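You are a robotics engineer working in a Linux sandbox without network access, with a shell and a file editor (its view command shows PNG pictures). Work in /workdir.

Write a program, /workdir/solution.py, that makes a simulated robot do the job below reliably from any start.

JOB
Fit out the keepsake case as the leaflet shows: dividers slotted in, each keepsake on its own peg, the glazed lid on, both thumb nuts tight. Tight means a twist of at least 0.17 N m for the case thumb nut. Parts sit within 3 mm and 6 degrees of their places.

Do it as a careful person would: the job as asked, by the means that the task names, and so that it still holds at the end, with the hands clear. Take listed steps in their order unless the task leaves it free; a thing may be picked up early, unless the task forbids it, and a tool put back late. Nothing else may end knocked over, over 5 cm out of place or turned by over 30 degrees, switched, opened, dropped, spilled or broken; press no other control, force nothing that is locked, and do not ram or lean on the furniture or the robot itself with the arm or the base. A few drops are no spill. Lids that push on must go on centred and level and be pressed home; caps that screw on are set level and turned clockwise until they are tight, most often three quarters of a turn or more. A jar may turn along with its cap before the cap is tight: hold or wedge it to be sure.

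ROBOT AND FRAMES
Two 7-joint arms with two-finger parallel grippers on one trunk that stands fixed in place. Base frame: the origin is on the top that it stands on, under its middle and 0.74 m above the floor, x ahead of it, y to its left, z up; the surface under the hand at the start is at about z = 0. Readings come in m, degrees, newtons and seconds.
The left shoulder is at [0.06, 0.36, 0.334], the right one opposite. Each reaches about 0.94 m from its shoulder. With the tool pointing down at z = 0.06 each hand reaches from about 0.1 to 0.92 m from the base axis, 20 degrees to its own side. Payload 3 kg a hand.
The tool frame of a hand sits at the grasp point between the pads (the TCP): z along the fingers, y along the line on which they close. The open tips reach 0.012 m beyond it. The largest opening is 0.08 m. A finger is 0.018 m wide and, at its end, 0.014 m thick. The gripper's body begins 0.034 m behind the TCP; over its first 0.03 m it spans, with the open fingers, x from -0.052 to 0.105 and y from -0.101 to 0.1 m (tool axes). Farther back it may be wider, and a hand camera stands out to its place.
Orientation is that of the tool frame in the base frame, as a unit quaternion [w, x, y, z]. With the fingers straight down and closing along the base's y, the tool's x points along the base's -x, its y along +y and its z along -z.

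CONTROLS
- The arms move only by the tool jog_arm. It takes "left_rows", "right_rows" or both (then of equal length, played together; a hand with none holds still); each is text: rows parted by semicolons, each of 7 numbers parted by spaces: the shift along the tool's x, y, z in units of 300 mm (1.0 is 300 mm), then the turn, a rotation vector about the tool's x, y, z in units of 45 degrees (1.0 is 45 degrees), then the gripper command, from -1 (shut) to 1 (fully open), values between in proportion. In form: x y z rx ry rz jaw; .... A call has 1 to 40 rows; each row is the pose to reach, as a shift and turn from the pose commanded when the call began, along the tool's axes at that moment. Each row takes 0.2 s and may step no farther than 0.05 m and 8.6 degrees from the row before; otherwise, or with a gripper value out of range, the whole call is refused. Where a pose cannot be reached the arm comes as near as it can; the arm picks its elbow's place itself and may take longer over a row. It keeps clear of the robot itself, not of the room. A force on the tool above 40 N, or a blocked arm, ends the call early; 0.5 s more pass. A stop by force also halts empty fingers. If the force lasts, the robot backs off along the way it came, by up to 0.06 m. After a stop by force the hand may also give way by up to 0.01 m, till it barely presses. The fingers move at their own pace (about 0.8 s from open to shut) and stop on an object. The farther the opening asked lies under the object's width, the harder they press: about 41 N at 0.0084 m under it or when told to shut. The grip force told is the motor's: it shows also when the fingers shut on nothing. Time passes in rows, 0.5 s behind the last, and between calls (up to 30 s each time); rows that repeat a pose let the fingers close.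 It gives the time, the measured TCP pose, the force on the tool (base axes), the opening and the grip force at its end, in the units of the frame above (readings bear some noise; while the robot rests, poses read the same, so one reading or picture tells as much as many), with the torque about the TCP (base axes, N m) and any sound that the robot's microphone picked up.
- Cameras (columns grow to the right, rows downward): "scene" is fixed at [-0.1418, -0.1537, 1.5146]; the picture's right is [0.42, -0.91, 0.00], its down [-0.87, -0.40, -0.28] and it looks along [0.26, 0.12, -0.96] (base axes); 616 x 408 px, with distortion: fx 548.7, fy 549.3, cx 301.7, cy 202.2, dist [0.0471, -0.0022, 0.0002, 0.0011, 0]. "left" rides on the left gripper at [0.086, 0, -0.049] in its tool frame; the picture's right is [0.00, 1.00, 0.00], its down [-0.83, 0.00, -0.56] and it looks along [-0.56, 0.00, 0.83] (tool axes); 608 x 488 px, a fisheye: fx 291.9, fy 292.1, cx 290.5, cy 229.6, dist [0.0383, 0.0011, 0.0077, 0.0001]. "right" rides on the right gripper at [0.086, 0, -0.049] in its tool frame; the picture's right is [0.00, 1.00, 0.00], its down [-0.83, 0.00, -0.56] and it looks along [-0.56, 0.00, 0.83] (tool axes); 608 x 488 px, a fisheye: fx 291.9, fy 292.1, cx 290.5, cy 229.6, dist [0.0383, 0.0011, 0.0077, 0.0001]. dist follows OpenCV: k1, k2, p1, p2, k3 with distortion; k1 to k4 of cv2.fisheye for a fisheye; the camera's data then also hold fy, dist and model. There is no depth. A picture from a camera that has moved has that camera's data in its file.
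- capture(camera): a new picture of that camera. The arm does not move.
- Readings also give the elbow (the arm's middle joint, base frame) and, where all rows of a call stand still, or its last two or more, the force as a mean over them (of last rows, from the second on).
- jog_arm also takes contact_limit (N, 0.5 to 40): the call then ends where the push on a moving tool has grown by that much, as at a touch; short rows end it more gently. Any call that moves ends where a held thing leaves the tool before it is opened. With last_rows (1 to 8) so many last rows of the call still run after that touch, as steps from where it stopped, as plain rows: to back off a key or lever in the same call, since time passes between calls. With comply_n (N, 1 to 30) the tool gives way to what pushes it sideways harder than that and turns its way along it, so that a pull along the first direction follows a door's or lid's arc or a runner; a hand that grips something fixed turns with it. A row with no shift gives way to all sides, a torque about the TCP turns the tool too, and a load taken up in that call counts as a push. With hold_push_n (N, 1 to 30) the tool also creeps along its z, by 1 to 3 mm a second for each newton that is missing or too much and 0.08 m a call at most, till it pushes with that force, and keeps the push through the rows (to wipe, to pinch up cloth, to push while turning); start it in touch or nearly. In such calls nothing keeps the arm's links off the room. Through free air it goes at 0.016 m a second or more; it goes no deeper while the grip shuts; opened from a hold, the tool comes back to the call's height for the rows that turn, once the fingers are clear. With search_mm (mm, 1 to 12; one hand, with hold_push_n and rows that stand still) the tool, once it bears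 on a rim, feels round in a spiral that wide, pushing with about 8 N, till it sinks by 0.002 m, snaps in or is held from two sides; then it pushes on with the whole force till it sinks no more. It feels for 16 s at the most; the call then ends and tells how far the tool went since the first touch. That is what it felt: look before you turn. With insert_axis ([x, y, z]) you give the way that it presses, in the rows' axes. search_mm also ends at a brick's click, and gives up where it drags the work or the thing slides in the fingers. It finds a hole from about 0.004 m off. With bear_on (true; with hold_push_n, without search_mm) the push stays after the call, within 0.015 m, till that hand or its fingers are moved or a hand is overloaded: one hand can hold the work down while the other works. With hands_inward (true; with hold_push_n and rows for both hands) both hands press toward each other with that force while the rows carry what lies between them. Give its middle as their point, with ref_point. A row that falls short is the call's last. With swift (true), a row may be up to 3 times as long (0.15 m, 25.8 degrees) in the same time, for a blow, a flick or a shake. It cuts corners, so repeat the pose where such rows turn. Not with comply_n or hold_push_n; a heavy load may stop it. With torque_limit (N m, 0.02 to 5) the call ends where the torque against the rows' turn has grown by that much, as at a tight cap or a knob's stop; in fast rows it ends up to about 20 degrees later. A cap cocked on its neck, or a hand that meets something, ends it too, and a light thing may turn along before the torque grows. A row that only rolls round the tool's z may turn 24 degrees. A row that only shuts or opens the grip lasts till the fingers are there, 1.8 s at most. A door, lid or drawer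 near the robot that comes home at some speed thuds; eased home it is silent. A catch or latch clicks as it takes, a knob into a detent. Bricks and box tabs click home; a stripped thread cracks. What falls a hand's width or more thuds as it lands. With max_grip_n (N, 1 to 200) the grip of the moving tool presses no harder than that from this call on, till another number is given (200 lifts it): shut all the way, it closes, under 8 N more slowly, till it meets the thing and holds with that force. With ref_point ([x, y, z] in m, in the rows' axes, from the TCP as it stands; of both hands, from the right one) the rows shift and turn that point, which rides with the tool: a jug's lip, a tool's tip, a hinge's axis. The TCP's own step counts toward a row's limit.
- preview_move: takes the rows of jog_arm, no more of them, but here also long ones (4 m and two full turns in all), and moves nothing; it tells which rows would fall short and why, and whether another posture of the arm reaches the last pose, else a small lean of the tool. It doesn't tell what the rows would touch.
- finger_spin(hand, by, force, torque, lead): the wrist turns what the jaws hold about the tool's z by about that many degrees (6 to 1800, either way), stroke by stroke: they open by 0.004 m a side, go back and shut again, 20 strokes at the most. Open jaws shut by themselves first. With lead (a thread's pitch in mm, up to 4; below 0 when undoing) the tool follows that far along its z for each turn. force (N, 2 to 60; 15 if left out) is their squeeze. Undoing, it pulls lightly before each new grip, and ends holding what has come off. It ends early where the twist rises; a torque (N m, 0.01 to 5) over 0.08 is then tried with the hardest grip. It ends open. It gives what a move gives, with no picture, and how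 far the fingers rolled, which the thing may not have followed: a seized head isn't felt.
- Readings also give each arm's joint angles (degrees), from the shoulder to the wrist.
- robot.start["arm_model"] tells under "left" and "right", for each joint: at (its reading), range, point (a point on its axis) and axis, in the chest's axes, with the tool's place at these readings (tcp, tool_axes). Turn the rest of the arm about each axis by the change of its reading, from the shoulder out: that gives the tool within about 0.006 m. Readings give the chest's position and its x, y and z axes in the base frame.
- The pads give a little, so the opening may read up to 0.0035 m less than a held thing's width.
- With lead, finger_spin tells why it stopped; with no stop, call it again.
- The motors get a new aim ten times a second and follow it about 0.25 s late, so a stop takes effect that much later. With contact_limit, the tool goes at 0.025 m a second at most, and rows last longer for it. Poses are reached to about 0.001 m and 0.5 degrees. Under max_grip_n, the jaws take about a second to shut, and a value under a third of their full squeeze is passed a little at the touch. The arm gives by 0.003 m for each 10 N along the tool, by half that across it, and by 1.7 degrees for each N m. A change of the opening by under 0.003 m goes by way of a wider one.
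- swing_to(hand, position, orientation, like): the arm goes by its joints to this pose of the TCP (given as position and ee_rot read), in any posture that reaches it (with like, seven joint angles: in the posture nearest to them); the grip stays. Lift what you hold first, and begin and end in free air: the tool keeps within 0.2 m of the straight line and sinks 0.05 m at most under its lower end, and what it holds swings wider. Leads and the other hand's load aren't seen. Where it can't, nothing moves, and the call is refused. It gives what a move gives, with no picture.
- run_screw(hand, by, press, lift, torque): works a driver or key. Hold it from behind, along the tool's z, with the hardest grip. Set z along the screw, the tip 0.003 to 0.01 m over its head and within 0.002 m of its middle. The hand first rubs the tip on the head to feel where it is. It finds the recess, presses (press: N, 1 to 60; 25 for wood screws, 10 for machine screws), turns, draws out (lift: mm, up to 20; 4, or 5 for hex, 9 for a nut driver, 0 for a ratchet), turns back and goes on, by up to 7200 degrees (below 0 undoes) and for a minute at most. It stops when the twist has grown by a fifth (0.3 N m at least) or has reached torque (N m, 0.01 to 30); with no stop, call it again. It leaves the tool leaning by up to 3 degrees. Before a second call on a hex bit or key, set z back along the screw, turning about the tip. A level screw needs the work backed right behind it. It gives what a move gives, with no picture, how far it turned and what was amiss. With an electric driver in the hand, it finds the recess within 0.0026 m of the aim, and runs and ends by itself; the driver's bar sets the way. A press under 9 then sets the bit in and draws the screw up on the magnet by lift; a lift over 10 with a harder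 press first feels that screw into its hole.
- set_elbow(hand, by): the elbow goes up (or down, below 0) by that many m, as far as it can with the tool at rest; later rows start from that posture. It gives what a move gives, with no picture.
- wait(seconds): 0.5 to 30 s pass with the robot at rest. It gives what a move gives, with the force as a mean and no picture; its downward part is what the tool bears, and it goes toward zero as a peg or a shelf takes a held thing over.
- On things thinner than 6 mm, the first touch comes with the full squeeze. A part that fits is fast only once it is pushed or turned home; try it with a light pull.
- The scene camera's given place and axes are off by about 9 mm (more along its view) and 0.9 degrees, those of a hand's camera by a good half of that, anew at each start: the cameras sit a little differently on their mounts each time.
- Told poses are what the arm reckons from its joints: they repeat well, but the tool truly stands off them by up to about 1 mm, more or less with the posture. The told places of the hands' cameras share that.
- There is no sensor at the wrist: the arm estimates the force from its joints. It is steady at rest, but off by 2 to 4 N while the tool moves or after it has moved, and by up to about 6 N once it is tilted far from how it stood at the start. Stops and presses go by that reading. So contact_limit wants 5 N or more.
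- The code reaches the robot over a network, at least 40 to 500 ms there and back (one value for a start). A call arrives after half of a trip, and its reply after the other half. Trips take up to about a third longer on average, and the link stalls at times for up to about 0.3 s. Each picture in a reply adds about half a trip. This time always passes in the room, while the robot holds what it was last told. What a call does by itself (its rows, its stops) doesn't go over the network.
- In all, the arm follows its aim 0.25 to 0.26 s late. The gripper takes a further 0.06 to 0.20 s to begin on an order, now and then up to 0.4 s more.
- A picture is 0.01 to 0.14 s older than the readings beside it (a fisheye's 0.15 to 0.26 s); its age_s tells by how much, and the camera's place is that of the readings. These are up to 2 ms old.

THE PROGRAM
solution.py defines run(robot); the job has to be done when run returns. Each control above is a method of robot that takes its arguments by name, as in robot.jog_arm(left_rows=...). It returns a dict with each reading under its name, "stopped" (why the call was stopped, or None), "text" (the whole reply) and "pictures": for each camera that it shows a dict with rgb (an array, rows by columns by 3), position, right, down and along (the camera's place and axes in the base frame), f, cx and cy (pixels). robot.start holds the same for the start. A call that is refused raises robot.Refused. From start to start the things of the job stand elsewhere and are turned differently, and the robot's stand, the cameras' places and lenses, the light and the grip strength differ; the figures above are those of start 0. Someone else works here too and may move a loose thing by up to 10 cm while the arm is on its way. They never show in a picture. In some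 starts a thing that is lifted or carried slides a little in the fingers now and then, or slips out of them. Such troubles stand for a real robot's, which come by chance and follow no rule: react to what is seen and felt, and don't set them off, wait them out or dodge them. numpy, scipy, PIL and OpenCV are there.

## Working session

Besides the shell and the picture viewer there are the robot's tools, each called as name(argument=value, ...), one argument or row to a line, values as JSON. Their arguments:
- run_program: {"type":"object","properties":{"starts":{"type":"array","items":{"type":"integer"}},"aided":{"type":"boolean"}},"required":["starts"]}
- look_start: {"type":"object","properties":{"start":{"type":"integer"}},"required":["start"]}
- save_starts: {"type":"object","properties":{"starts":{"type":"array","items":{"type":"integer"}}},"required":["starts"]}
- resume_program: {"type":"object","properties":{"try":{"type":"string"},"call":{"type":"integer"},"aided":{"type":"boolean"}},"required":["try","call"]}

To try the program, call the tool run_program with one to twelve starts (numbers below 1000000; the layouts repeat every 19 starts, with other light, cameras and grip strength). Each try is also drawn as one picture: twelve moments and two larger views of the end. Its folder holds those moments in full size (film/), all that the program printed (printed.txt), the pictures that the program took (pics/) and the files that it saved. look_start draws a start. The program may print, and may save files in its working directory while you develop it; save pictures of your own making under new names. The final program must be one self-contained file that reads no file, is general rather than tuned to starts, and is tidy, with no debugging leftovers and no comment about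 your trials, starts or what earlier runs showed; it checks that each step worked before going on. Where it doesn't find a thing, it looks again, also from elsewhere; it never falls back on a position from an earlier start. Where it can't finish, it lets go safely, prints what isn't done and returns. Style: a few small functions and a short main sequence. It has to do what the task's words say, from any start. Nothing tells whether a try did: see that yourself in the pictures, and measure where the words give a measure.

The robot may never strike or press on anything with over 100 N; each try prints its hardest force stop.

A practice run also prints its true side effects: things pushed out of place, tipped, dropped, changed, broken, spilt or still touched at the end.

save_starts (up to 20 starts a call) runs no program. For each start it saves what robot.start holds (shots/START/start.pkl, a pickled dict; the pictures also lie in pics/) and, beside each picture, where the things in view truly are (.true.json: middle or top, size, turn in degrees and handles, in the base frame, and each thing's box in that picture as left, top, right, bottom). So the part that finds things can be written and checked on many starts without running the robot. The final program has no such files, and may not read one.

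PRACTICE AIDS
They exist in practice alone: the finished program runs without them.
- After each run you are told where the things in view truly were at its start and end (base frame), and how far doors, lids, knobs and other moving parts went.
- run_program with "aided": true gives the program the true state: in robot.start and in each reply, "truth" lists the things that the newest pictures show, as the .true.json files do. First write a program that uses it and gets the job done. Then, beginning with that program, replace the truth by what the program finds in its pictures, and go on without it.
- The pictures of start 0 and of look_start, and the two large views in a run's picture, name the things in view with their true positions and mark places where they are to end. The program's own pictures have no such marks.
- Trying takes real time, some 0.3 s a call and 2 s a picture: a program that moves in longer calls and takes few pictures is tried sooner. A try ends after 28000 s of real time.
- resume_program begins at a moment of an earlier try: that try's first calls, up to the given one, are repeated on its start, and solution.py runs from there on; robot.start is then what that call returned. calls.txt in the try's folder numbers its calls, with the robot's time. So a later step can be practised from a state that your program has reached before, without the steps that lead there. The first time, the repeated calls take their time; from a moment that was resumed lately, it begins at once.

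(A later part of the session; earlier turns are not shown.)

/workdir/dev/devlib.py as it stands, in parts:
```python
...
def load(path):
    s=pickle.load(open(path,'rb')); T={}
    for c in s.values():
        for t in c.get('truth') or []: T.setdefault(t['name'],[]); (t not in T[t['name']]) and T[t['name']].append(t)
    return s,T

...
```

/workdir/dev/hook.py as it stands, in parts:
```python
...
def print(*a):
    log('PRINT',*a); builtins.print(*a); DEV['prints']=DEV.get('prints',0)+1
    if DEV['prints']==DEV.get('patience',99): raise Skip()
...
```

run_program(
  starts=[1007,1008,1009,1010,1011,1012,1013,1014,1015,1016,1017,1018],
)

```text
start 1007: the program ran to its end; ended at 1228 s after 593 calls; force stops 0; side effects: none; picture: runs/035_start1007/film.png
truly, at the start (base frame, m): keepsake case middle [0.407, 0.115, 0.046], turned -90.0 degrees; long divider middle [0.289, 0.115, 0.022], turned -90.0 degrees; short divider middle [0.242, 0.195, 0.022], turned -90.0 degrees; short divider middle [0.242, 0.035, 0.022], turned -90.0 degrees; short divider middle [0.197, 0.115, 0.022], turned -90.0 degrees; urchin shell middle [0.271, -0.251, 0.011], turned 7.0 degrees; pine cone middle [0.385, -0.061, 0.028], turned -73.0 degrees; thread reel middle [0.131, 0.072, 0.016], turned 82.0 degrees; table bell middle [0.297, -0.053, 0.027], turned -177.0 degrees; bottle cork middle [0.472, -0.221, 0.027], turned -78.0 degrees; chess pawn middle [0.402, -0.107, 0.028], turned -66.0 degrees; toy lighthouse middle [0.176, -0.193, 0.028], turned -145.0 degrees; painted egg middle [0.115, -0.097, 0.017], turned 172.0 degrees; glazed case lid middle [0.368, 0.452, 0.017], turned -50.0 degrees; case thumb nut middle [0.453, -0.095, 0.014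], turned 23.0 degrees; case thumb nut middle [0.4, -0.189, 0.014], turned -60.0 degrees
truly, at the end (base frame, m): keepsake case middle [0.399, 0.114, 0.046], turned -91.0 degrees; long divider middle [0.399, 0.115, 0.03], turned -91.0 degrees; short divider middle [0.4, 0.177, 0.03], turned -1.0 degrees; short divider middle [0.398, 0.053, 0.03], turned -1.0 degrees; short divider middle [0.399, 0.115, 0.03], turned -1.0 degrees; urchin shell middle [0.431, 0.207, 0.028], turned 53.0 degrees; pine cone middle [0.43, 0.145, 0.036], turned 16.0 degrees; thread reel middle [0.429, 0.083, 0.033], turned 97.0 degrees; table bell middle [0.428, 0.021, 0.035], turned -148.0 degrees; bottle cork middle [0.37, 0.207, 0.035], turned -95.0 degrees; chess pawn middle [0.369, 0.146, 0.036], turned -6.0 degrees; toy lighthouse middle [0.367, 0.084, 0.036], turned -71.0 degrees; painted egg middle [0.367, 0.022, 0.034], turned -146.0 degrees; glazed case lid middle [0.399, 0.114, 0.067], turned -91.0 degrees; case thumb nut middle [0.401, 0.247, 0.08], turned -19.0 degrees; case thumb nut middle [0.397, -0.019, 0.08], turned -70.0 degrees
The case is fitted out.

start 1008: the program ran to its end; ended at 1566 s after 852 calls; force stops 0; side effects: none; picture: runs/035_start1008/film.png
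truly, at the start (base frame, m): keepsake case middle [0.407, 0.215, 0.046], turned -90.0 degrees; long divider middle [0.289, 0.215, 0.022], turned -90.0 degrees; short divider middle [0.242, 0.295, 0.022], turned -90.0 degrees; short divider middle [0.242, 0.135, 0.022], turned -90.0 degrees; short divider middle [0.197, 0.215, 0.022], turned -90.0 degrees; urchin shell middle [0.177, 0.061, 0.02], turned -147.0 degrees; pine cone middle [0.256, -0.163, 0.011], turned -4.0 degrees; thread reel middle [0.336, -0.019, 0.025], turned -112.0 degrees; table bell middle [0.601, -0.055, 0.018], turned 38.0 degrees; bottle cork middle [0.394, -0.127, 0.027], turned -153.0 degrees; toy lighthouse middle [0.462, -0.033, 0.028], turned 38.0 degrees; painted egg middle [0.503, -0.128, 0.026], turned 119.0 degrees; glazed case lid middle [0.347, 0.475, 0.017], turned 0.0 degrees; case thumb nut middle [0.383, -0.037, 0.014], turned 80.0 degrees; case thumb nut middle [0.252, -0.08, 0.014], turned -105.0 degrees; keepsake leaflet middle [0.63, 0.215, 0.133], turned -90.0 degrees
truly, at the end (base frame, m): keepsake case middle [0.405, 0.217, 0.046], turned -90.0 degrees; long divider middle [0.405, 0.217, 0.03], turned -90.0 degrees; short divider middle [0.406, 0.217, 0.03], turned -1.0 degrees; short divider middle [0.406, 0.279, 0.03], turned -1.0 degrees; short divider middle [0.405, 0.155, 0.03], turned 180.0 degrees; urchin shell middle [0.437, 0.31, 0.028], turned -150.0 degrees; pine cone middle [0.437, 0.248, 0.036], turned 27.0 degrees; thread reel middle [0.436, 0.186, 0.033], turned -100.0 degrees; table bell middle [0.436, 0.124, 0.035], turned 69.0 degrees; bottle cork middle [0.375, 0.31, 0.035], turned -79.0 degrees; chess pawn middle [0.375, 0.248, 0.036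], turned 95.0 degrees; toy lighthouse middle [0.374, 0.187, 0.036], turned 111.0 degrees; painted egg middle [0.374, 0.125, 0.034], turned 172.0 degrees; glazed case lid middle [0.406, 0.217, 0.067], turned -90.0 degrees; case thumb nut middle [0.404, 0.084, 0.08], turned 103.0 degrees; case thumb nut middle [0.406, 0.35, 0.08], turned -145.0 degrees
chess pawn: no hand finds room to get there
thumb nut: no hand finds room to get there
The hand does not come free: it slipped out of the fingers
The case is fitted out.

start 1009: the program ran to its end; ended at 1292 s after 633 calls; force stops 0; side effects: none; picture: runs/035_start1009/film.png
truly, at the start (base frame, m): keepsake case middle [0.407, 0.115, 0.046], turned -90.0 degrees; long divider middle [0.289, 0.115, 0.022], turned -90.0 degrees; short divider middle [0.242, 0.195, 0.022], turned -90.0 degrees; short divider middle [0.242, 0.035, 0.022], turned -90.0 degrees; short divider middle [0.197, 0.115, 0.022], turned -90.0 degrees; urchin shell middle [0.13, -0.104, 0.011], turned -102.0 degrees; pine cone middle [0.289, -0.281, 0.019], turned 52.0 degrees; thread reel middle [0.212, -0.223, 0.025], turned 83.0 degrees; table bell middle [0.429, -0.186, 0.027], turned -16.0 degrees; bottle cork middle [0.576, -0.16, 0.018], turned 119.0 degrees; chess pawn middle [0.439, -0.267, 0.01], turned 0.0 degrees; toy lighthouse middle [0.436, -0.121, 0.028], turned 0.0 degrees; painted egg middle [0.278, -0.174, 0.026], turned -23.0 degrees; glazed case lid middle [0.273, 0.393, 0.017], turned 173.0 degrees; case thumb nut middle [0.077, -0.074, 0.005], turned 134.0 degrees; case thumb nut middle [0.202, -0.068, 0.014], turned -17.0 degrees
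truly, at the end (base frame, m): keepsake case middle [0.403, 0.115, 0.046], turned -91.0 degrees; long divider middle [0.403, 0.115, 0.03], turned -91.0 degrees; short divider middle [0.403, 0.115, 0.03], turned -1.0 degrees; short divider middle [0.404, 0.177, 0.03], turned -1.0 degrees; short divider middle [0.402, 0.053, 0.03], turned -1.0 degrees; urchin shell middle [0.435, 0.208, 0.028], turned 32.0 degrees; pine cone middle [0.434, 0.146, 0.036], turned 126.0 degrees; thread reel middle [0.434, 0.083, 0.033], turned -158.0 degrees; table bell middle [0.432, 0.021, 0.035], turned -3.0 degrees; bottle cork middle [0.374, 0.209, 0.035], turned -151.0 degrees; chess pawn middle [0.373, 0.147, 0.036], turned -5.0 degrees; toy lighthouse middle [0.371, 0.085, 0.036], turned 58.0 degrees; painted egg middle [0.37, 0.023, 0.034], turned 52.0 degrees; glazed case lid middle [0.403, 0.115, 0.067], turned 89.0 degrees; case thumb nut middle [0.4, -0.018, 0.08], turned -154.0 degrees; case thumb nut middle [0.405, 0.248, 0.08], turned 24.0 degrees
The case is fitted out.

start 1010: the program ran to its end; ended at 1403 s after 659 calls; force stops 0; side effects: none; picture: runs/035_start1010/film.png
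truly, at the start (base frame, m): keepsake case middle [0.407, 0.115, 0.046], turned -90.0 degrees; long divider middle [0.289, 0.115, 0.022], turned -90.0 degrees; short divider middle [0.242, 0.195, 0.022], turned -90.0 degrees; short divider middle [0.242, 0.035, 0.022], turned -90.0 degrees; short divider middle [0.197, 0.115, 0.022], turned -90.0 degrees; urchin shell middle [0.508, -0.154, 0.02], turned -78.0 degrees; pine cone middle [0.139, -0.051, 0.019], turned -170.0 degrees; thread reel middle [0.349, -0.228, 0.025], turned 172.0 degrees; table bell middle [0.471, -0.252, 0.022], turned 12.0 degrees; bottle cork middle [0.276, -0.265, 0.018], turned -54.0 degrees; chess pawn middle [0.175, -0.278, 0.019], turned -83.0 degrees; toy lighthouse middle [0.234, -0.059, 0.028], turned -145.0 degrees; painted egg middle [0.12, 0.031, 0.017], turned 102.0 degrees; glazed case lid middle [0.304, 0.354, 0.017], turned 2.0 degrees; case thumb nut middle [0.273, -0.131, 0.014], turned -16.0 degrees; case thumb nut middle [0.157, -0.112, 0.005], turned 94.0 degrees
truly, at the end (base frame, m): keepsake case middle [0.405, 0.116, 0.046], turned -92.0 degrees; long divider middle [0.405, 0.115, 0.03], turned -93.0 degrees; short divider middle [0.402, 0.054, 0.03], turned 178.0 degrees; short divider middle [0.405, 0.115, 0.03], turned -2.0 degrees; short divider middle [0.408, 0.177, 0.03], turned -3.0 degrees; urchin shell middle [0.44, 0.207, 0.028], turned -68.0 degrees; pine cone middle [0.438, 0.145, 0.036], turned -128.0 degrees; thread reel middle [0.434, 0.083, 0.033], turned -102.0 degrees; table bell middle [0.432, 0.021, 0.035], turned 9.0 degrees; bottle cork middle [0.378, 0.21, 0.035], turned -57.0 degrees; chess pawn middle [0.375, 0.147, 0.036], turned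 4.0 degrees; toy lighthouse middle [0.373, 0.085, 0.036], turned -89.0 degrees; painted egg middle [0.37, 0.024, 0.034], turned -172.0 degrees; glazed case lid middle [0.405, 0.116, 0.067], turned 88.0 degrees; case thumb nut middle [0.411, 0.248, 0.08], turned -8.0 degrees; case thumb nut middle [0.399, -0.017, 0.08], turned -7.0 degrees
The case is fitted out.

start 1011: the program ran to its end; ended at 1661 s after 806 calls; force stops 0; side effects: none; picture: runs/035_start1011/film.png
truly, at the start (base frame, m): keepsake case middle [0.4, 0.117, 0.046], turned -90.0 degrees; long divider middle [0.282, 0.117, 0.022], turned -90.0 degrees; short divider middle [0.235, 0.197, 0.022], turned -90.0 degrees; short divider middle [0.236, 0.037, 0.022], turned -90.0 degrees; short divider middle [0.19, 0.117, 0.022], turned -90.0 degrees; urchin shell middle [0.288, -0.12, 0.02], turned -24.0 degrees; pine cone middle [0.226, -0.246, 0.019], turned 101.0 degrees; thread reel middle [0.609, -0.151, 0.016], turned -86.0 degrees; table bell middle [0.267, -0.19, 0.027], turned -67.0 degrees; bottle cork middle [0.497, -0.197, 0.027], turned 5.0 degrees; chess pawn middle [0.126, -0.012, 0.01], turned 109.0 degrees; toy lighthouse middle [0.29, -0.268, 0.011], turned 178.0 degrees; painted egg middle [0.378, -0.262, 0.017], turned -126.0 degrees; glazed case lid middle [0.288, 0.401, 0.017], turned -167.0 degrees; case thumb nut middle [0.089, 0.159, 0.005], turned -178.0 degrees; case thumb nut middle [0.091, -0.114, 0.005], turned 21.0 degrees
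truly, at the end (base frame, m): keepsake case middle [0.395, 0.118, 0.046], turned -91.0 degrees; long divider middle [0.395, 0.117, 0.03], turned -91.0 degrees; short divider middle [0.395, 0.117, 0.03], turned -1.0 degrees; short divider middle [0.393, 0.055, 0.03], turned -1.0 degrees; short divider middle [0.396, 0.179, 0.03], turned -1.0 degrees; urchin shell middle [0.427, 0.21, 0.028], turned 80.0 degrees; pine cone middle [0.426, 0.148, 0.036], turned -109.0 degrees; thread reel middle [0.425, 0.086, 0.033], turned 85.0 degrees; table bell middle [0.423, 0.024, 0.035], turned -68.0 degrees; bottle cork middle [0.365, 0.211, 0.035], turned 49.0 degrees; chess pawn middle [0.364, 0.15, 0.036], turned 49.0 degrees; toy lighthouse middle [0.363, 0.087, 0.036], turned -77.0 degrees; painted egg middle [0.362, 0.026, 0.034], turned -69.0 degrees; glazed case lid middle [0.395, 0.118, 0.067], turned -91.0 degrees; case thumb nut middle [0.397, 0.251, 0.08], turned 117.0 degrees; case thumb nut middle [0.392, -0.015, 0.08], turned 16.0 degrees
The case is fitted out.

start 1012: the program ran to its end; ended at 1530 s after 753 calls; force stops 0; side effects: none; picture: runs/035_start1012/film.png
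truly, at the start (base frame, m): keepsake case middle [0.407, 0.115, 0.046], turned -90.0 degrees; long divider middle [0.289, 0.115, 0.022], turned -90.0 degrees; short divider middle [0.242, 0.195, 0.022], turned -90.0 degrees; short divider middle [0.242, 0.035, 0.022], turned -90.0 degrees; short divider middle [0.197, 0.115, 0.022], turned -90.0 degrees; pine cone middle [0.317, -0.075, 0.028], turned -17.0 degrees; thread reel middle [0.214, -0.228, 0.025], turned 88.0 degrees; table bell middle [0.613, -0.175, 0.018], turned -93.0 degrees; bottle cork middle [0.518, -0.132, 0.027], turned -21.0 degrees; toy lighthouse middle [0.449, -0.231, 0.028], turned 19.0 degrees; painted egg middle [0.31, -0.271, 0.017], turned 113.0 degrees; glazed case lid middle [0.299, 0.461, 0.017], turned -27.0 degrees; case thumb nut middle [0.161, 0.095, 0.01], turned -24.0 degrees; keepsake leaflet middle [0.63, 0.115, 0.133], turned -90.0 degrees; keepsake project board middle [0.347, 0.115, 0.01], turned -90.0 degrees
truly, at the end (base frame, m): keepsake case middle [0.408, 0.116, 0.046], turned -90.0 degrees; long divider middle [0.408, 0.116, 0.03], turned -90.0 degrees; short divider middle [0.408, 0.178, 0.03], turned 0.0 degrees; short divider middle [0.408, 0.116, 0.03], turned 0.0 degrees; short divider middle [0.408, 0.054, 0.03], turned 180.0 degrees; urchin shell middle [0.439, 0.208, 0.028], turned -172.0 degrees; pine cone middle [0.439, 0.146, 0.036], turned 74.0 degrees; thread reel middle [0.439, 0.085, 0.033], turned -168.0 degrees; table bell middle [0.438, 0.023, 0.035], turned -90.0 degrees; bottle cork middle [0.377, 0.209, 0.035], turned 38.0 degrees; chess pawn middle [0.377, 0.147, 0.036], turned -61.0 degrees; toy lighthouse middle [0.377, 0.085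, 0.036], turned 78.0 degrees; painted egg middle [0.376, 0.023, 0.034], turned -171.0 degrees; glazed case lid middle [0.408, 0.116, 0.067], turned -90.0 degrees; case thumb nut middle [0.408, 0.249, 0.08], turned -98.0 degrees; case thumb nut middle [0.407, -0.017, 0.08], turned -104.0 degrees
table bell: it slipped out of the fingers
The case is fitted out.

start 1013: the program ran to its end; ended at 1607 s after 774 calls; force stops 0; side effects: none; picture: runs/035_start1013/film.png
truly, at the start (base frame, m): keepsake case middle [0.421, 0.202, 0.046], turned -95.0 degrees; long divider middle [0.289, 0.215, 0.022], turned -90.0 degrees; short divider middle [0.242, 0.295, 0.022], turned -90.0 degrees; short divider middle [0.242, 0.135, 0.022], turned -90.0 degrees; short divider middle [0.197, 0.215, 0.022], turned -90.0 degrees; urchin shell middle [0.114, 0.152, 0.011], turned -3.0 degrees; pine cone middle [0.418, -0.222, 0.019], turned -101.0 degrees; thread reel middle [0.296, 0.041, 0.025], turned 73.0 degrees; table bell middle [0.398, -0.022, 0.027], turned 36.0 degrees; bottle cork middle [0.496, -0.089, 0.027], turned 40.0 degrees; chess pawn middle [0.58, -0.03, 0.019], turned 81.0 degrees; toy lighthouse middle [0.489, -0.042, 0.028], turned -84.0 degrees; painted egg middle [0.074, -0.038, 0.017], turned -113.0 degrees; glazed case lid middle [0.3, 0.557, 0.017], turned 5.0 degrees; case thumb nut middle [0.111, 0.243, 0.005], turned 171.0 degrees; case thumb nut middle [0.288, -0.141, 0.011], turned 120.0 degrees
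truly, at the end (base frame, m): keepsake case middle [0.416, 0.202, 0.046], turned -95.0 degrees; long divider middle [0.417, 0.202, 0.03], turned -95.0 degrees; short divider middle [0.411, 0.141, 0.03], turned -5.0 degrees; short divider middle [0.423, 0.263, 0.03], turned -5.0 degrees; short divider middle [0.417, 0.202, 0.03], turned -5.0 degrees; urchin shell middle [0.456, 0.292, 0.028], turned 5.0 degrees; pine cone middle [0.45, 0.23, 0.036], turned 0.0 degrees; thread reel middle [0.445, 0.168, 0.033], turned -172.0 degrees; table bell middle [0.439, 0.107, 0.035], turned 46.0 degrees; bottle cork middle [0.395, 0.297, 0.035], turned 142.0 degrees; chess pawn middle [0.389, 0.236, 0.036], turned 139.0 degrees; toy lighthouse middle [0.383, 0.174, 0.036], turned -30.0 degrees; painted egg middle [0.377, 0.113, 0.034], turned -59.0 degrees; glazed case lid middle [0.417, 0.202, 0.067], turned -95.0 degrees; case thumb nut middle [0.404, 0.07, 0.08], turned -136.0 degrees; case thumb nut middle [0.429, 0.334, 0.08], turned 138.0 degrees
thumb nut: it does not go in
The case is fitted out.

start 1014: the program ran to its end; ended at 1682 s after 829 calls; force stops 0; side effects: none; picture: runs/035_start1014/film.png
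truly, at the start (base frame, m): keepsake case middle [0.407, 0.215, 0.046], turned -90.0 degrees; long divider middle [0.289, 0.215, 0.022], turned -90.0 degrees; short divider middle [0.242, 0.295, 0.022], turned -90.0 degrees; short divider middle [0.242, 0.135, 0.022], turned -90.0 degrees; short divider middle [0.197, 0.215, 0.022], turned -90.0 degrees; urchin shell middle [0.589, -0.084, 0.011], turned -168.0 degrees; pine cone middle [0.265, -0.128, 0.028], turned 176.0 degrees; thread reel middle [0.127, -0.027, 0.013], turned -101.0 degrees; table bell middle [0.247, -0.172, 0.018], turned -100.0 degrees; bottle cork middle [0.185, -0.133, 0.027], turned -91.0 degrees; chess pawn middle [0.22, 0.035, 0.028], turned 51.0 degrees; toy lighthouse middle [0.515, -0.119, 0.028], turned 159.0 degrees; painted egg middle [0.152, 0.25, 0.017], turned -76.0 degrees; glazed case lid middle [0.386, 0.544, 0.017], turned -64.0 degrees; case thumb nut middle [0.118, -0.113, 0.005], turned -60.0 degrees; case thumb nut middle [0.09, 0.214, 0.005], turned -16.0 degrees
truly, at the end (base frame, m): keepsake case middle [0.396, 0.229, 0.046], turned -88.0 degrees; long divider middle [0.397, 0.229, 0.03], turned -88.0 degrees; short divider middle [0.397, 0.23, 0.03], turned 2.0 degrees; short divider middle [0.395, 0.292, 0.03], turned 2.0 degrees; short divider middle [0.398, 0.167, 0.03], turned -178.0 degrees; urchin shell middle [0.425, 0.323, 0.028], turned -167.0 degrees; pine cone middle [0.427, 0.261, 0.036], turned -48.0 degrees; thread reel middle [0.428, 0.199, 0.033], turned 28.0 degrees; table bell middle [0.43, 0.137, 0.035], turned -99.0 degrees; bottle cork middle [0.363, 0.321, 0.035], turned 15.0 degrees; chess pawn middle [0.364, 0.26, 0.036], turned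 112.0 degrees; toy lighthouse middle [0.366, 0.197, 0.036], turned -169.0 degrees; painted egg middle [0.367, 0.136, 0.034], turned -60.0 degrees; glazed case lid middle [0.397, 0.23, 0.067], turned -88.0 degrees; case thumb nut middle [0.4, 0.096, 0.08], turned -65.0 degrees; case thumb nut middle [0.393, 0.362, 0.08], turned -10.0 degrees
urchin shell: it is not where it was
The case is fitted out.

start 1015: the program ran to its end; ended at 1694 s after 797 calls; force stops 0; side effects: none; picture: runs/035_start1015/film.png
truly, at the start (base frame, m): keepsake case middle [0.407, 0.065, 0.046], turned -90.0 degrees; long divider middle [0.289, 0.065, 0.022], turned -90.0 degrees; short divider middle [0.242, 0.145, 0.022], turned -90.0 degrees; short divider middle [0.242, -0.015, 0.022], turned -90.0 degrees; short divider middle [0.197, 0.065, 0.022], turned -90.0 degrees; urchin shell middle [0.2, -0.111, 0.02], turned 27.0 degrees; pine cone middle [0.117, -0.07, 0.019], turned -99.0 degrees; thread reel middle [0.272, -0.33, 0.013], turned 170.0 degrees; table bell middle [0.285, -0.132, 0.027], turned -70.0 degrees; bottle cork middle [0.435, -0.331, 0.018], turned -148.0 degrees; chess pawn middle [0.374, -0.196, 0.028], turned -130.0 degrees; toy lighthouse middle [0.553, -0.254, 0.011], turned 87.0 degrees; painted egg middle [0.42, -0.14, 0.026], turned 24.0 degrees; glazed case lid middle [0.317, 0.34, 0.017], turned -15.0 degrees; case thumb nut middle [0.156, -0.206, 0.005], turned -138.0 degrees; case thumb nut middle [0.438, -0.207, 0.014], turned 57.0 degrees
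truly, at the end (base frame, m): keepsake case middle [0.398, 0.064, 0.046], turned -91.0 degrees; long divider middle [0.398, 0.064, 0.03], turned -91.0 degrees; short divider middle [0.397, 0.003, 0.03], turned 179.0 degrees; short divider middle [0.399, 0.126, 0.03], turned -1.0 degrees; short divider middle [0.398, 0.065, 0.03], turned -1.0 degrees; urchin shell middle [0.43, 0.156, 0.028], turned 130.0 degrees; pine cone middle [0.429, 0.095, 0.036], turned 65.0 degrees; thread reel middle [0.428, 0.033, 0.033], turned 46.0 degrees; table bell middle [0.428, -0.029, 0.035], turned -71.0 degrees; bottle cork middle [0.368, 0.158, 0.035], turned -74.0 degrees; chess pawn middle [0.368, 0.096, 0.036], turned -68.0 degrees; toy lighthouse middle [0.367, 0.034, 0.036], turned 103.0 degrees; glazed case lid middle [0.398, 0.065, 0.067], turned -91.0 degrees; case thumb nut middle [0.395, -0.069, 0.08], turned -101.0 degrees; case thumb nut middle [0.4, 0.197, 0.08], turned 95.0 degrees
The case is fitted out.

start 1016: the program ran to its end; ended at 1765 s after 865 calls; force stops 0; side effects: none; picture: runs/035_start1016/film.png
truly, at the start (base frame, m): keepsake case middle [0.407, 0.215, 0.046], turned -90.0 degrees; long divider middle [0.289, 0.215, 0.022], turned -90.0 degrees; short divider middle [0.242, 0.295, 0.022], turned -90.0 degrees; short divider middle [0.242, 0.135, 0.022], turned -90.0 degrees; short divider middle [0.197, 0.215, 0.022], turned -90.0 degrees; urchin shell middle [0.269, -0.13, 0.02], turned 120.0 degrees; pine cone middle [0.2, 0.028, 0.028], turned 160.0 degrees; thread reel middle [0.11, 0.069, 0.016], turned 63.0 degrees; table bell middle [0.597, -0.126, 0.018], turned -60.0 degrees; bottle cork middle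 [0.148, -0.033, 0.013], turned -103.0 degrees; chess pawn middle [0.3, 0.037, 0.028], turned -153.0 degrees; toy lighthouse middle [0.341, -0.073, 0.028], turned 108.0 degrees; painted egg middle [0.131, 0.175, 0.017], turned 74.0 degrees; glazed case lid middle [0.367, 0.503, 0.017], turned -176.0 degrees; case thumb nut middle [0.338, -0.125, 0.014], turned -109.0 degrees; case thumb nut middle [0.411, -0.118, 0.014], turned -114.0 degrees
truly, at the end (base frame, m): keepsake case middle [0.404, 0.214, 0.046], turned -90.0 degrees; long divider middle [0.404, 0.213, 0.03], turned -90.0 degrees; short divider middle [0.404, 0.152, 0.03], turned 0.0 degrees; short divider middle [0.404, 0.275, 0.03], turned 0.0 degrees; short divider middle [0.404, 0.214, 0.03], turned 0.0 degrees; urchin shell middle [0.435, 0.306, 0.028], turned -152.0 degrees; pine cone middle [0.435, 0.244, 0.036], turned -65.0 degrees; thread reel middle [0.434, 0.182, 0.033], turned 168.0 degrees; table bell middle [0.435, 0.12, 0.035], turned 14.0 degrees; bottle cork middle [0.373, 0.307, 0.035], turned -170.0 degrees; chess pawn middle [0.373, 0.244, 0.036], turned -109.0 degrees; toy lighthouse middle [0.373, 0.182, 0.036], turned 153.0 degrees; painted egg middle [0.372, 0.12, 0.034], turned 32.0 degrees; glazed case lid middle [0.404, 0.213, 0.067], turned 90.0 degrees; case thumb nut middle [0.403, 0.347, 0.08], turned -86.0 degrees; case thumb nut middle [0.404, 0.081, 0.08], turned -100.0 degrees
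bottle cork: it slipped out of the fingers
bottle cork: the right hand did not get through
lid: it slipped out of the fingers
The case is fitted out.

start 1017: the program ran to its end; ended at 1525 s after 644 calls; force stops 0; side effects: none; picture: runs/035_start1017/film.png
truly, at the start (base frame, m): keepsake case middle [0.407, 0.215, 0.046], turned -90.0 degrees; long divider middle [0.289, 0.215, 0.022], turned -90.0 degrees; short divider middle [0.242, 0.295, 0.022], turned -90.0 degrees; short divider middle [0.242, 0.135, 0.022], turned -90.0 degrees; short divider middle [0.197, 0.215, 0.022], turned -90.0 degrees; urchin shell middle [0.432, -0.101, 0.02], turned 30.0 degrees; pine cone middle [0.464, -0.179, 0.019], turned 43.0 degrees; thread reel middle [0.115, -0.008, 0.016], turned -25.0 degrees; table bell middle [0.309, -0.1, 0.027], turned 15.0 degrees; bottle cork middle [0.077, -0.127, 0.018], turned -170.0 degrees; chess pawn middle [0.329, -0.186, 0.019], turned 43.0 degrees; toy lighthouse middle [0.52, -0.047, 0.028], turned 74.0 degrees; painted egg middle [0.143, 0.073, 0.017], turned 97.0 degrees; glazed case lid middle [0.347, 0.475, 0.017], turned 0.0 degrees; case thumb nut middle [0.307, -0.01, 0.014], turned -32.0 degrees; case thumb nut middle [0.158, 0.212, 0.005], turned 19.0 degrees
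truly, at the end (base frame, m): keepsake case middle [0.399, 0.222, 0.046], turned -88.0 degrees; long divider middle [0.399, 0.222, 0.03], turned -88.0 degrees; short divider middle [0.401, 0.16, 0.03], turned 2.0 degrees; short divider middle [0.397, 0.284, 0.03], turned 2.0 degrees; short divider middle [0.399, 0.222, 0.03], turned 2.0 degrees; urchin shell middle [0.426, 0.316, 0.028], turned 107.0 degrees; pine cone middle [0.429, 0.254, 0.036], turned 165.0 degrees; thread reel middle [0.43, 0.192, 0.033], turned 142.0 degrees; table bell middle [0.433, 0.13, 0.035], turned 48.0 degrees; bottle cork middle [0.364, 0.314, 0.035], turned -108.0 degrees; chess pawn middle [0.366, 0.252, 0.036], turned 120.0 degrees; toy lighthouse middle [0.369, 0.19, 0.036], turned 121.0 degrees; painted egg middle [0.371, 0.128, 0.034], turned 144.0 degrees; glazed case lid middle [0.399, 0.222, 0.067], turned -88.0 degrees; case thumb nut middle [0.394, 0.355, 0.08], turned -25.0 degrees; case thumb nut middle [0.403, 0.089, 0.08], turned -80.0 degrees
painted egg: it is not where it was
The case is fitted out.

start 1018: the program ran to its end; ended at 1364 s after 621 calls; force stops 0; side effects: none; picture: runs/035_start1018/film.png
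truly, at the start (base frame, m): keepsake case middle [0.407, 0.215, 0.046], turned -90.0 degrees; long divider middle [0.289, 0.215, 0.022], turned -90.0 degrees; short divider middle [0.242, 0.295, 0.022], turned -90.0 degrees; short divider middle [0.242, 0.135, 0.022], turned -90.0 degrees; short divider middle [0.197, 0.215, 0.022], turned -90.0 degrees; urchin shell middle [0.294, -0.182, 0.011], turned -57.0 degrees; pine cone middle [0.2, -0.163, 0.019], turned -21.0 degrees; thread reel middle [0.242, -0.062, 0.025], turned 47.0 degrees; table bell middle [0.19, 0.11, 0.027], turned 32.0 degrees; bottle cork middle [0.55, -0.096, 0.018], turned -162.0 degrees; chess pawn middle [0.188, -0.097, 0.028], turned -152.0 degrees; toy lighthouse middle [0.454, -0.014, 0.028], turned -36.0 degrees; painted egg middle [0.409, -0.109, 0.026], turned 112.0 degrees; glazed case lid middle [0.288, 0.536, 0.017], turned 150.0 degrees; case thumb nut middle [0.43, -0.177, 0.005], turned 146.0 degrees; case thumb nut middle [0.352, -0.175, 0.005], turned -77.0 degrees
truly, at the end (base frame, m): keepsake case middle [0.403, 0.214, 0.046], turned -91.0 degrees; long divider middle [0.403, 0.214, 0.03], turned -91.0 degrees; short divider middle [0.404, 0.277, 0.03], turned 179.0 degrees; short divider middle [0.402, 0.152, 0.03], turned 179.0 degrees; short divider middle [0.403, 0.215, 0.03], turned -1.0 degrees; urchin shell middle [0.434, 0.307, 0.028], turned 33.0 degrees; pine cone middle [0.434, 0.244, 0.036], turned 83.0 degrees; thread reel middle [0.433, 0.183, 0.033], turned 167.0 degrees; table bell middle [0.432, 0.121, 0.035], turned -13.0 degrees; bottle cork middle [0.373, 0.308, 0.035], turned 153.0 degrees; chess pawn middle [0.372, 0.246, 0.036], turned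 -62.0 degrees; toy lighthouse middle [0.372, 0.184, 0.036], turned 24.0 degrees; painted egg middle [0.371, 0.122, 0.034], turned 157.0 degrees; glazed case lid middle [0.403, 0.215, 0.067], turned 89.0 degrees; case thumb nut middle [0.404, 0.347, 0.08], turned 164.0 degrees; case thumb nut middle [0.401, 0.081, 0.08], turned -135.0 degrees
thumb nut: the left hand did not get through
The case is fitted out.
```

```bash
cd /workdir/runs; ls 035_start1015 035_start1015/film; ls 035_start1015/pics | tail -8; cat 035_start1015/printed.txt; tail -3 035_start1015/calls.txt
```

```text
035_start1015:
calls.txt
film
film.png
pics
printed.txt
solution.py

035_start1015/film:
00_0s.png
01_35s.png
02_92s.png
03_166s.png
04_235s.png
05_376s.png
06_530s.png
07_814s.png
08_956s.png
09_1125s.png
10_1430s.png
11_1694s.png
839_left.json
839_left.png
844_left.json
844_left.png
848_left.json
848_left.png
855_left.json
855_left.png
The case is fitted out.
795 1685.1 s capture
796 1691.4 s jog_arm
797 1694.3 s swing_to
```

View /workdir/runs/035_start1015/film.png

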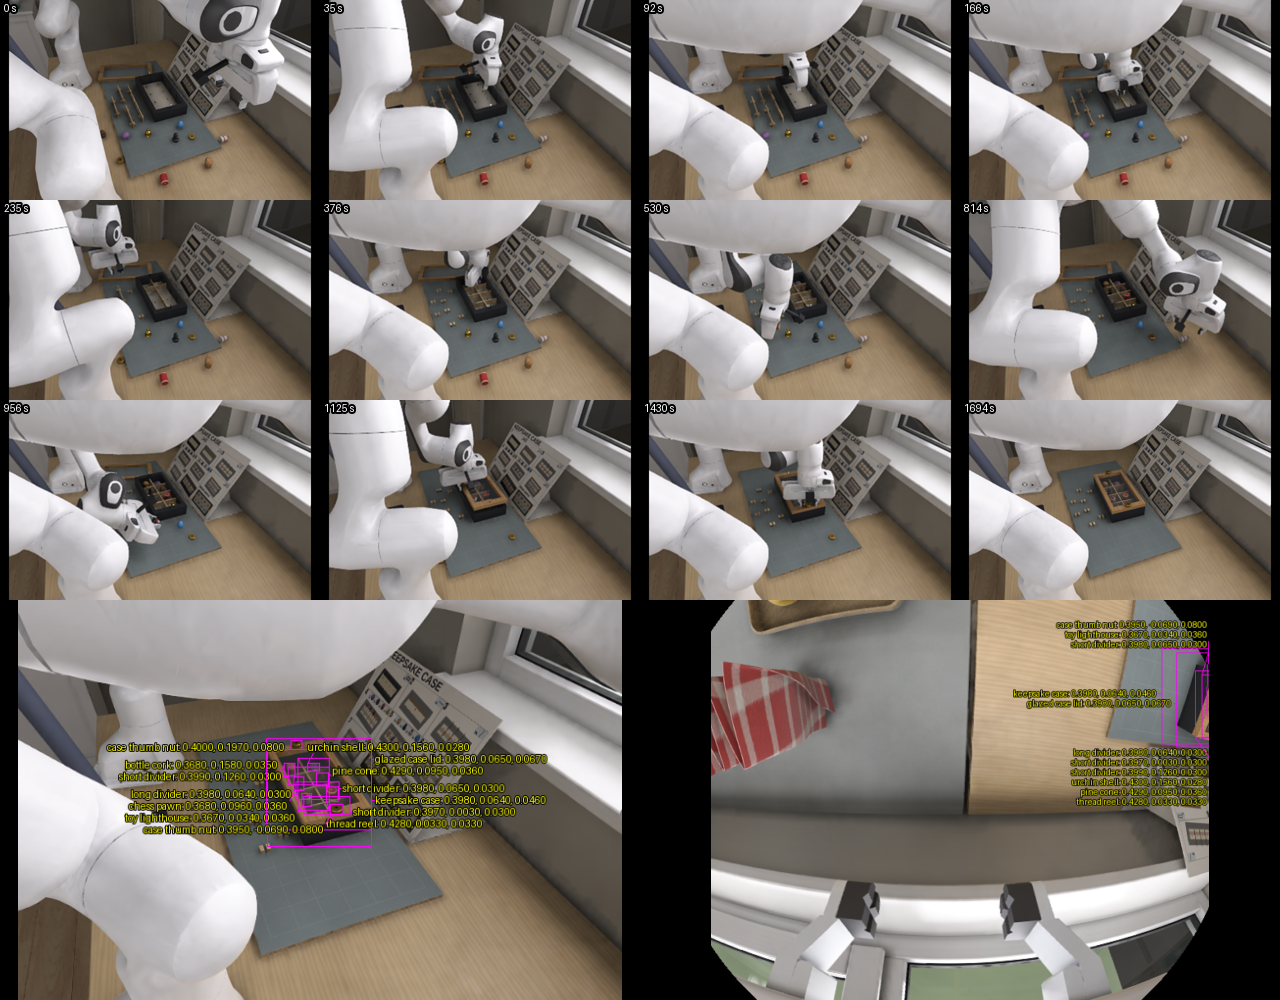

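```bash
cd /workdir/runs/035_start1015; python - <<'E'
import glob,json,cv2,numpy as np,os
fs=sorted(glob.glob('pics/*.png'),key=lambda f:int(os.path.basename(f).split('_')[0]))
sel=[]
for f in fs[-45:]:
    j=json.load(open(f[:-4]+'.json')); p=j.get('position') or j.get('pos')
    print(os.path.basename(f),np.round(p,3),end='; ')
E
```

```text
604_left.png [ 0.221 -0.083  0.12 ]; 611_left.png [ 0.472 -0.14   0.11 ]; 616_left.png [ 0.317 -0.054  0.199]; 619_left.png [ 0.317 -0.054  0.129]; 622_left.png [ 0.317 -0.055  0.089]; 633_left.png [0.432 0.095 0.147]; 641_left.png [0.432 0.095 0.16 ]; 646_left.png [ 0.48  -0.08   0.193]; 649_left.png [ 0.48  -0.08   0.123]; 652_left.png [ 0.48  -0.08   0.083]; 662_left.png [0.315 0.035 0.141]; 671_left.png [0.317 0.038 0.154]; 679_right.png [0.382 0.253 0.186]; 682_right.png [0.382 0.253 0.116]; 685_right.png [0.382 0.253 0.076]; 695_right.png [ 0.337 -0.024  0.158]; 705_right.png [ 0.337 -0.022  0.189]; 712_left.png [ 0.194 -0.131  0.123]; 716_left.png [ 0.306 -0.206  0.085]; 720_left.png [ 0.097 -0.106  0.098]; 725_left.png [ 0.243 -0.184  0.17 ]; 729_left.png [ 0.24  -0.185  0.1  ]; 732_left.png [ 0.238 -0.186  0.06 ]; 748_left.png [ 0.262 -0.086  0.133]; 752_left.png [ 0.121 -0.104  0.107]; 756_left.png [ 0.318 -0.218  0.107]; 761_left.png [ 0.241 -0.078  0.184]; 764_left.png [ 0.241 -0.078  0.113]; 767_left.png [ 0.241 -0.078  0.073]; 778_left.png [0.402 0.016 0.155]; 783_left.png [ 0.401 -0.156  0.145]; 788_left.png [ 0.381 -0.154  0.142]; 792_left.png [ 0.378 -0.153  0.141]; 797_left.png [0.422 0.01  0.14 ]; 801_left.png [0.437 0.006 0.139]; 808_left.png [0.436 0.006 0.205]; 813_left.png [ 0.498 -0.146  0.184]; 816_left.png [ 0.498 -0.147  0.114]; 819_left.png [ 0.498 -0.147  0.074]; 829_left.png [0.381 0.279 0.155]; 835_left.png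 [0.381 0.28  0.145]; 839_left.png [0.471 0.145 0.141]; 844_left.png [0.329 0.244 0.141]; 848_left.png [0.461 0.257 0.139]; 855_left.png [0.461 0.258 0.204]; 
```

```bash
cd /workdir/runs/035_start1015; python - <<'E'
import cv2,numpy as np
cv2.imwrite('/tmp/a.png',np.hstack([cv2.imread('pics/%s.png'%n)[::-1,::-1] for n in ('671_left','808_left')]))
E
cat > /workdir/dev/meas.py <<'E'
"""meas.py FILE: offsets of all parts from their seats, from pasted end lists (one start per line: name then x y z yaw in mm/deg)"""
import sys,numpy as np
names=['long','s','s','s','shell','cone','reel','bell','cork','pawn','lighthouse','egg','lid','nut','nut']
Z=[30,30,30,30,28,36,33,35,35,36,36,34,67,80,80]
for l in open(sys.argv[1]):
    st,case,*ps=l.strip().split('|'); cx,cy,cyaw=map(float,case.split()); a=np.radians(cyaw); R=np.array([[np.cos(a),np.sin(a)],[-np.sin(a),np.cos(a)]]); out=[]
    for i,(n,p) in enumerate(zip(names,ps)):
        if p.strip()=='-': out.append((0,n+' hidden')); continue
        v=list(map(float,p.split())); q=R@(np.array(v[:2])-[cx,cy])
        seats={'s':[(-62,0),(0,0),(62,0)],'nut':[(133,0),(-133,0)],'long':[(0,0)],'lid':[(0,0)]}.get(n) or [(((i-4)%4-1.5)*62,(.5-(i-4)//4)*62)]
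        out.append((max(min(np.linalg.norm(q-s) for s in seats),abs(v[2]-Z[i])),n))
    print(st,'worst %.1f mm (%s)'%max(out),[n for d,n in out if 'hidden' in n])
E
cat > /tmp/e35.txt <<'E'
1007|399 114 -91|399 115 30|400 177 30|398 53 30|399 115 30|431 207 28|430 145 36|429 83 33|428 21 35|370 207 35|369 146 36|367 84 36|367 22 34|399 114 67|401 247 80|397 -19 80
1008|405 217 -90|405 217 30|406 217 30|406 279 30|405 155 30|437 310 28|437 248 36|436 186 33|436 124 35|375 310 35|375 248 36|374 187 36|374 125 34|406 217 67|404 84 80|406 350 80
1009|403 115 -91|403 115 30|403 115 30|404 177 30|402 53 30|435 208 28|434 146 36|434 83 33|432 21 35|374 209 35|373 147 36|371 85 36|370 23 34|403 115 67|400 -18 80|405 248 80
1010|405 116 -92|405 115 30|402 54 30|405 115 30|408 177 30|440 207 28|438 145 36|434 83 33|432 21 35|378 210 35|375 147 36|373 85 36|370 24 34|405 116 67|411 248 80|399 -17 80
1011|395 118 -91|395 117 30|395 117 30|393 55 30|396 179 30|427 210 28|426 148 36|425 86 33|423 24 35|365 211 35|364 150 36|363 87 36|362 26 34|395 118 67|397 251 80|392 -15 80
1012|408 116 -90|408 116 30|408 178 30|408 116 30|408 54 30|439 208 28|439 146 36|439 85 33|438 23 35|377 209 35|377 147 36|377 85 36|376 23 34|408 116 67|408 249 80|407 -17 80
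1013|416 202 -95|417 202 30|411 141 30|423 263 30|417 202 30|456 292 28|450 230 36|445 168 33|439 107 35|395 297 35|389 236 36|383 174 36|377 113 34|417 202 67|404 70 80|429 334 80
1014|396 229 -88|397 229 30|397 230 30|395 292 30|398 167 30|425 323 28|427 261 36|428 199 33|430 137 35|363 321 35|364 260 36|366 197 36|367 136 34|397 230 67|400 96 80|393 362 80
1015|398 64 -91|398 64 30|397 3 30|399 126 30|398 65 30|430 156 28|429 95 36|428 33 33|428 -29 35|368 158 35|368 96 36|367 34 36|-|398 65 67|395 -69 80|400 197 80
1016|404 214 -90|404 213 30|404 152 30|404 275 30|404 214 30|435 306 28|435 244 36|434 182 33|435 120 35|373 307 35|373 244 36|373 182 36|372 120 34|404 213 67|403 347 80|404 81 80
1017|399 222 -88|399 222 30|401 160 30|397 284 30|399 222 30|426 316 28|429 254 36|430 192 33|433 130 35|364 314 35|366 252 36|369 190 36|371 128 34|399 222 67|394 355 80|403 89 80
1018|403 214 -91|403 214 30|404 277 30|402 152 30|403 215 30|434 307 28|434 244 36|433 183 33|432 121 35|373 308 35|372 246 36|372 184 36|371 122 34|403 215 67|404 347 80|401 81 80
E
python /workdir/dev/meas.py /tmp/e35.txt
```

```text
1007 worst 1.0 mm (s) []
1008 worst 1.0 mm (nut) []
1009 worst 0.8 mm (shell) []
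1010 worst 1.6 mm (nut) []
1011 worst 1.5 mm (bell) []
1012 worst 1.0 mm (nut) []
1013 worst 1.8 mm (cork) []
1014 worst 1.6 mm (nut) []
1015 worst 1.0 mm (s) ['egg hidden']
1016 worst 1.4 mm (egg) []
1017 worst 1.1 mm (reel) []
1018 worst 1.7 mm (shell) []
```

View /tmp/a.png

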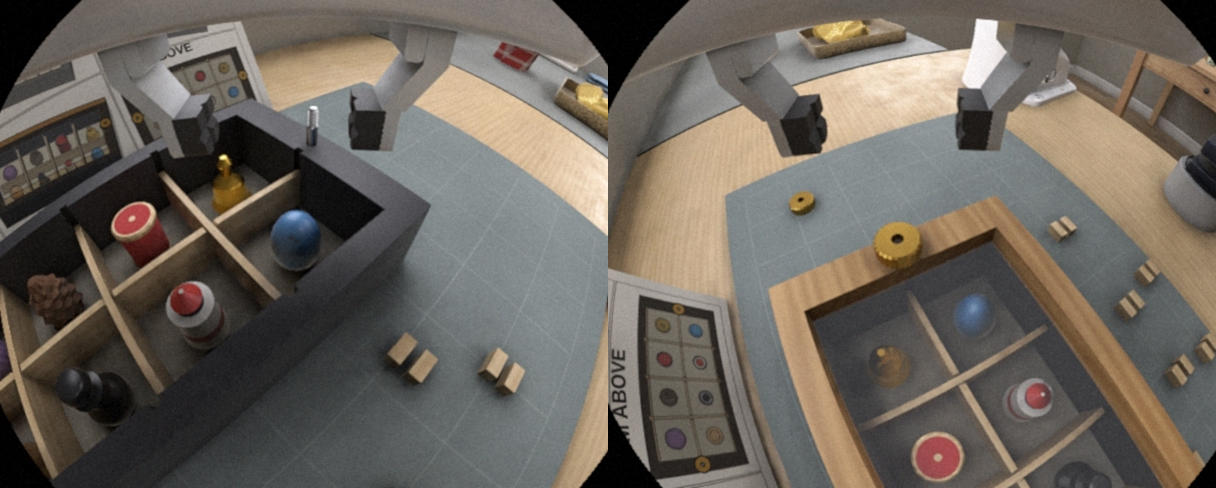

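```bash
cd /workdir/runs/035_start1008; cat printed.txt; python - <<'E'
import glob,json,numpy as np,os
fs=sorted(glob.glob('pics/*.png'),key=lambda f:int(os.path.basename(f).split('_')[0]))
caps=[l.split() for l in open('calls.txt') if 'capture' in l]
fs=[f for f in fs if not os.path.basename(f).startswith('000')]
print(len(fs),len(caps))
for f,c in list(zip(fs,caps))[-62:]:
    j=json.load(open(f[:-4]+'.json')); p=np.array(j['position']); r,d,a=[np.array(j[k]) for k in ('right','down','along')]
    # tool pose
    x=-0.83*d-0.56*a; z=-0.56*d+0.83*a; t=p-0.086*x+0.049*z
    print(os.path.basename(f)[:-4],c[0],c[1],np.round(t*1e3).astype(int).tolist(),end='; ')
E
```

```text
chess pawn: no hand finds room to get there
thumb nut: no hand finds room to get there
The hand does not come free: it slipped out of the fingers
The case is fitted out.
147 147
529_left 485 758.6 [377, 308, 115]; 569_right 524 785.4 [58, 92, 84]; 574_right 529 792.1 [111, 68, 103]; 578_right 533 796.5 [67, 83, 86]; 583_right 538 806.0 [91, 78, 138]; 586_right 541 808.8 [70, 71, 71]; 589_right 544 812.5 [57, 68, 32]; 606_right 560 840.1 [260, 0, 99]; 610_right 564 845.4 [278, 0, 96]; 614_right 568 852.6 [242, -1, 96]; 619_right 573 860.7 [260, -2, 151]; 622_right 576 863.6 [260, -2, 81]; 625_right 579 867.2 [260, -2, 40]; 636_right 589 878.1 [377, 247, 98]; 644_right 597 890.3 [377, 246, 112]; 649_right 602 894.9 [462, -34, 151]; 652_right 605 897.7 [462, -34, 81]; 655_right 608 901.5 [461, -33, 40]; 665_right 618 913.6 [376, 183, 97]; 674_right 626 926.0 [377, 184, 111]; 678_right 630 932.6 [503, -129, 97]; 682_right 634 938.1 [518, -139, 94]; 689_right 641 945.3 [449, -129, 112]; 694_right 646 953.7 [488, -65, 144]; 697_right 649 956.6 [488, -66, 75]; 700_right 652 960.3 [488, -67, 35]; 711_right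 662 972.2 [377, 122, 93]; 719_right 670 984.9 [381, 126, 106]; 727_left 678 1004.9 [346, 541, 137]; 730_left 681 1007.8 [348, 541, 67]; 733_left 684 1011.7 [347, 542, 26]; 744_left 694 1025.4 [473, 214, 109]; 753_left 703 1045.6 [476, 215, 144]; 760_left 710 1058.3 [385, -38, 133]; 763_left 713 1061.1 [383, -38, 63]; 766_left 716 1064.7 [383, -38, 24]; 776_left 726 1074.7 [407, 82, 107]; 782_left 731 1106.9 [407, 82, 94]; 787_left 735 1173.7 [406, 82, 92]; 792_left 739 1244.1 [404, 81, 89]; 796_left 743 1258.2 [404, 82, 91]; 803_left 750 1265.3 [404, 82, 156]; 808_left 755 1269.0 [251, -80, 134]; 811_left 758 1271.8 [252, -80, 64]; 814_left 761 1275.4 [252, -80, 24]; 825_left 772 1292.8 [360, 550, 241]; 829_left 776 1296.6 [520, 480, 241]; 833_left 780 1300.1 [420, 220, 220]; 837_left 784 1304.7 [200, 80, 220]; 844_right 790 1317.2 [539, -280, 220]; 848_right 794 1322.2 [400, -301, 220]; 852_right 798 1326.2 [419, 0, 220]; 856_right 802 1330.9 [201, -81, 220]; 864_left 810 1353.5 [235, -81, 139]; 867_left 813 1356.3 [238, -81, 65]; 870_left 816 1359.9 [238, -80, 25]; 880_left 826 1371.8 [409, 346, 105]; 886_left 831 1404.3 [406, 349, 96]; 890_left 835 1469.6 [406, 350, 94]; 895_left 839 1539.5 [406, 350, 89]; 899_left 843 1553.8 [405, 351, 91]; 906_left 850 1560.8 [405, 351, 156]; 
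```

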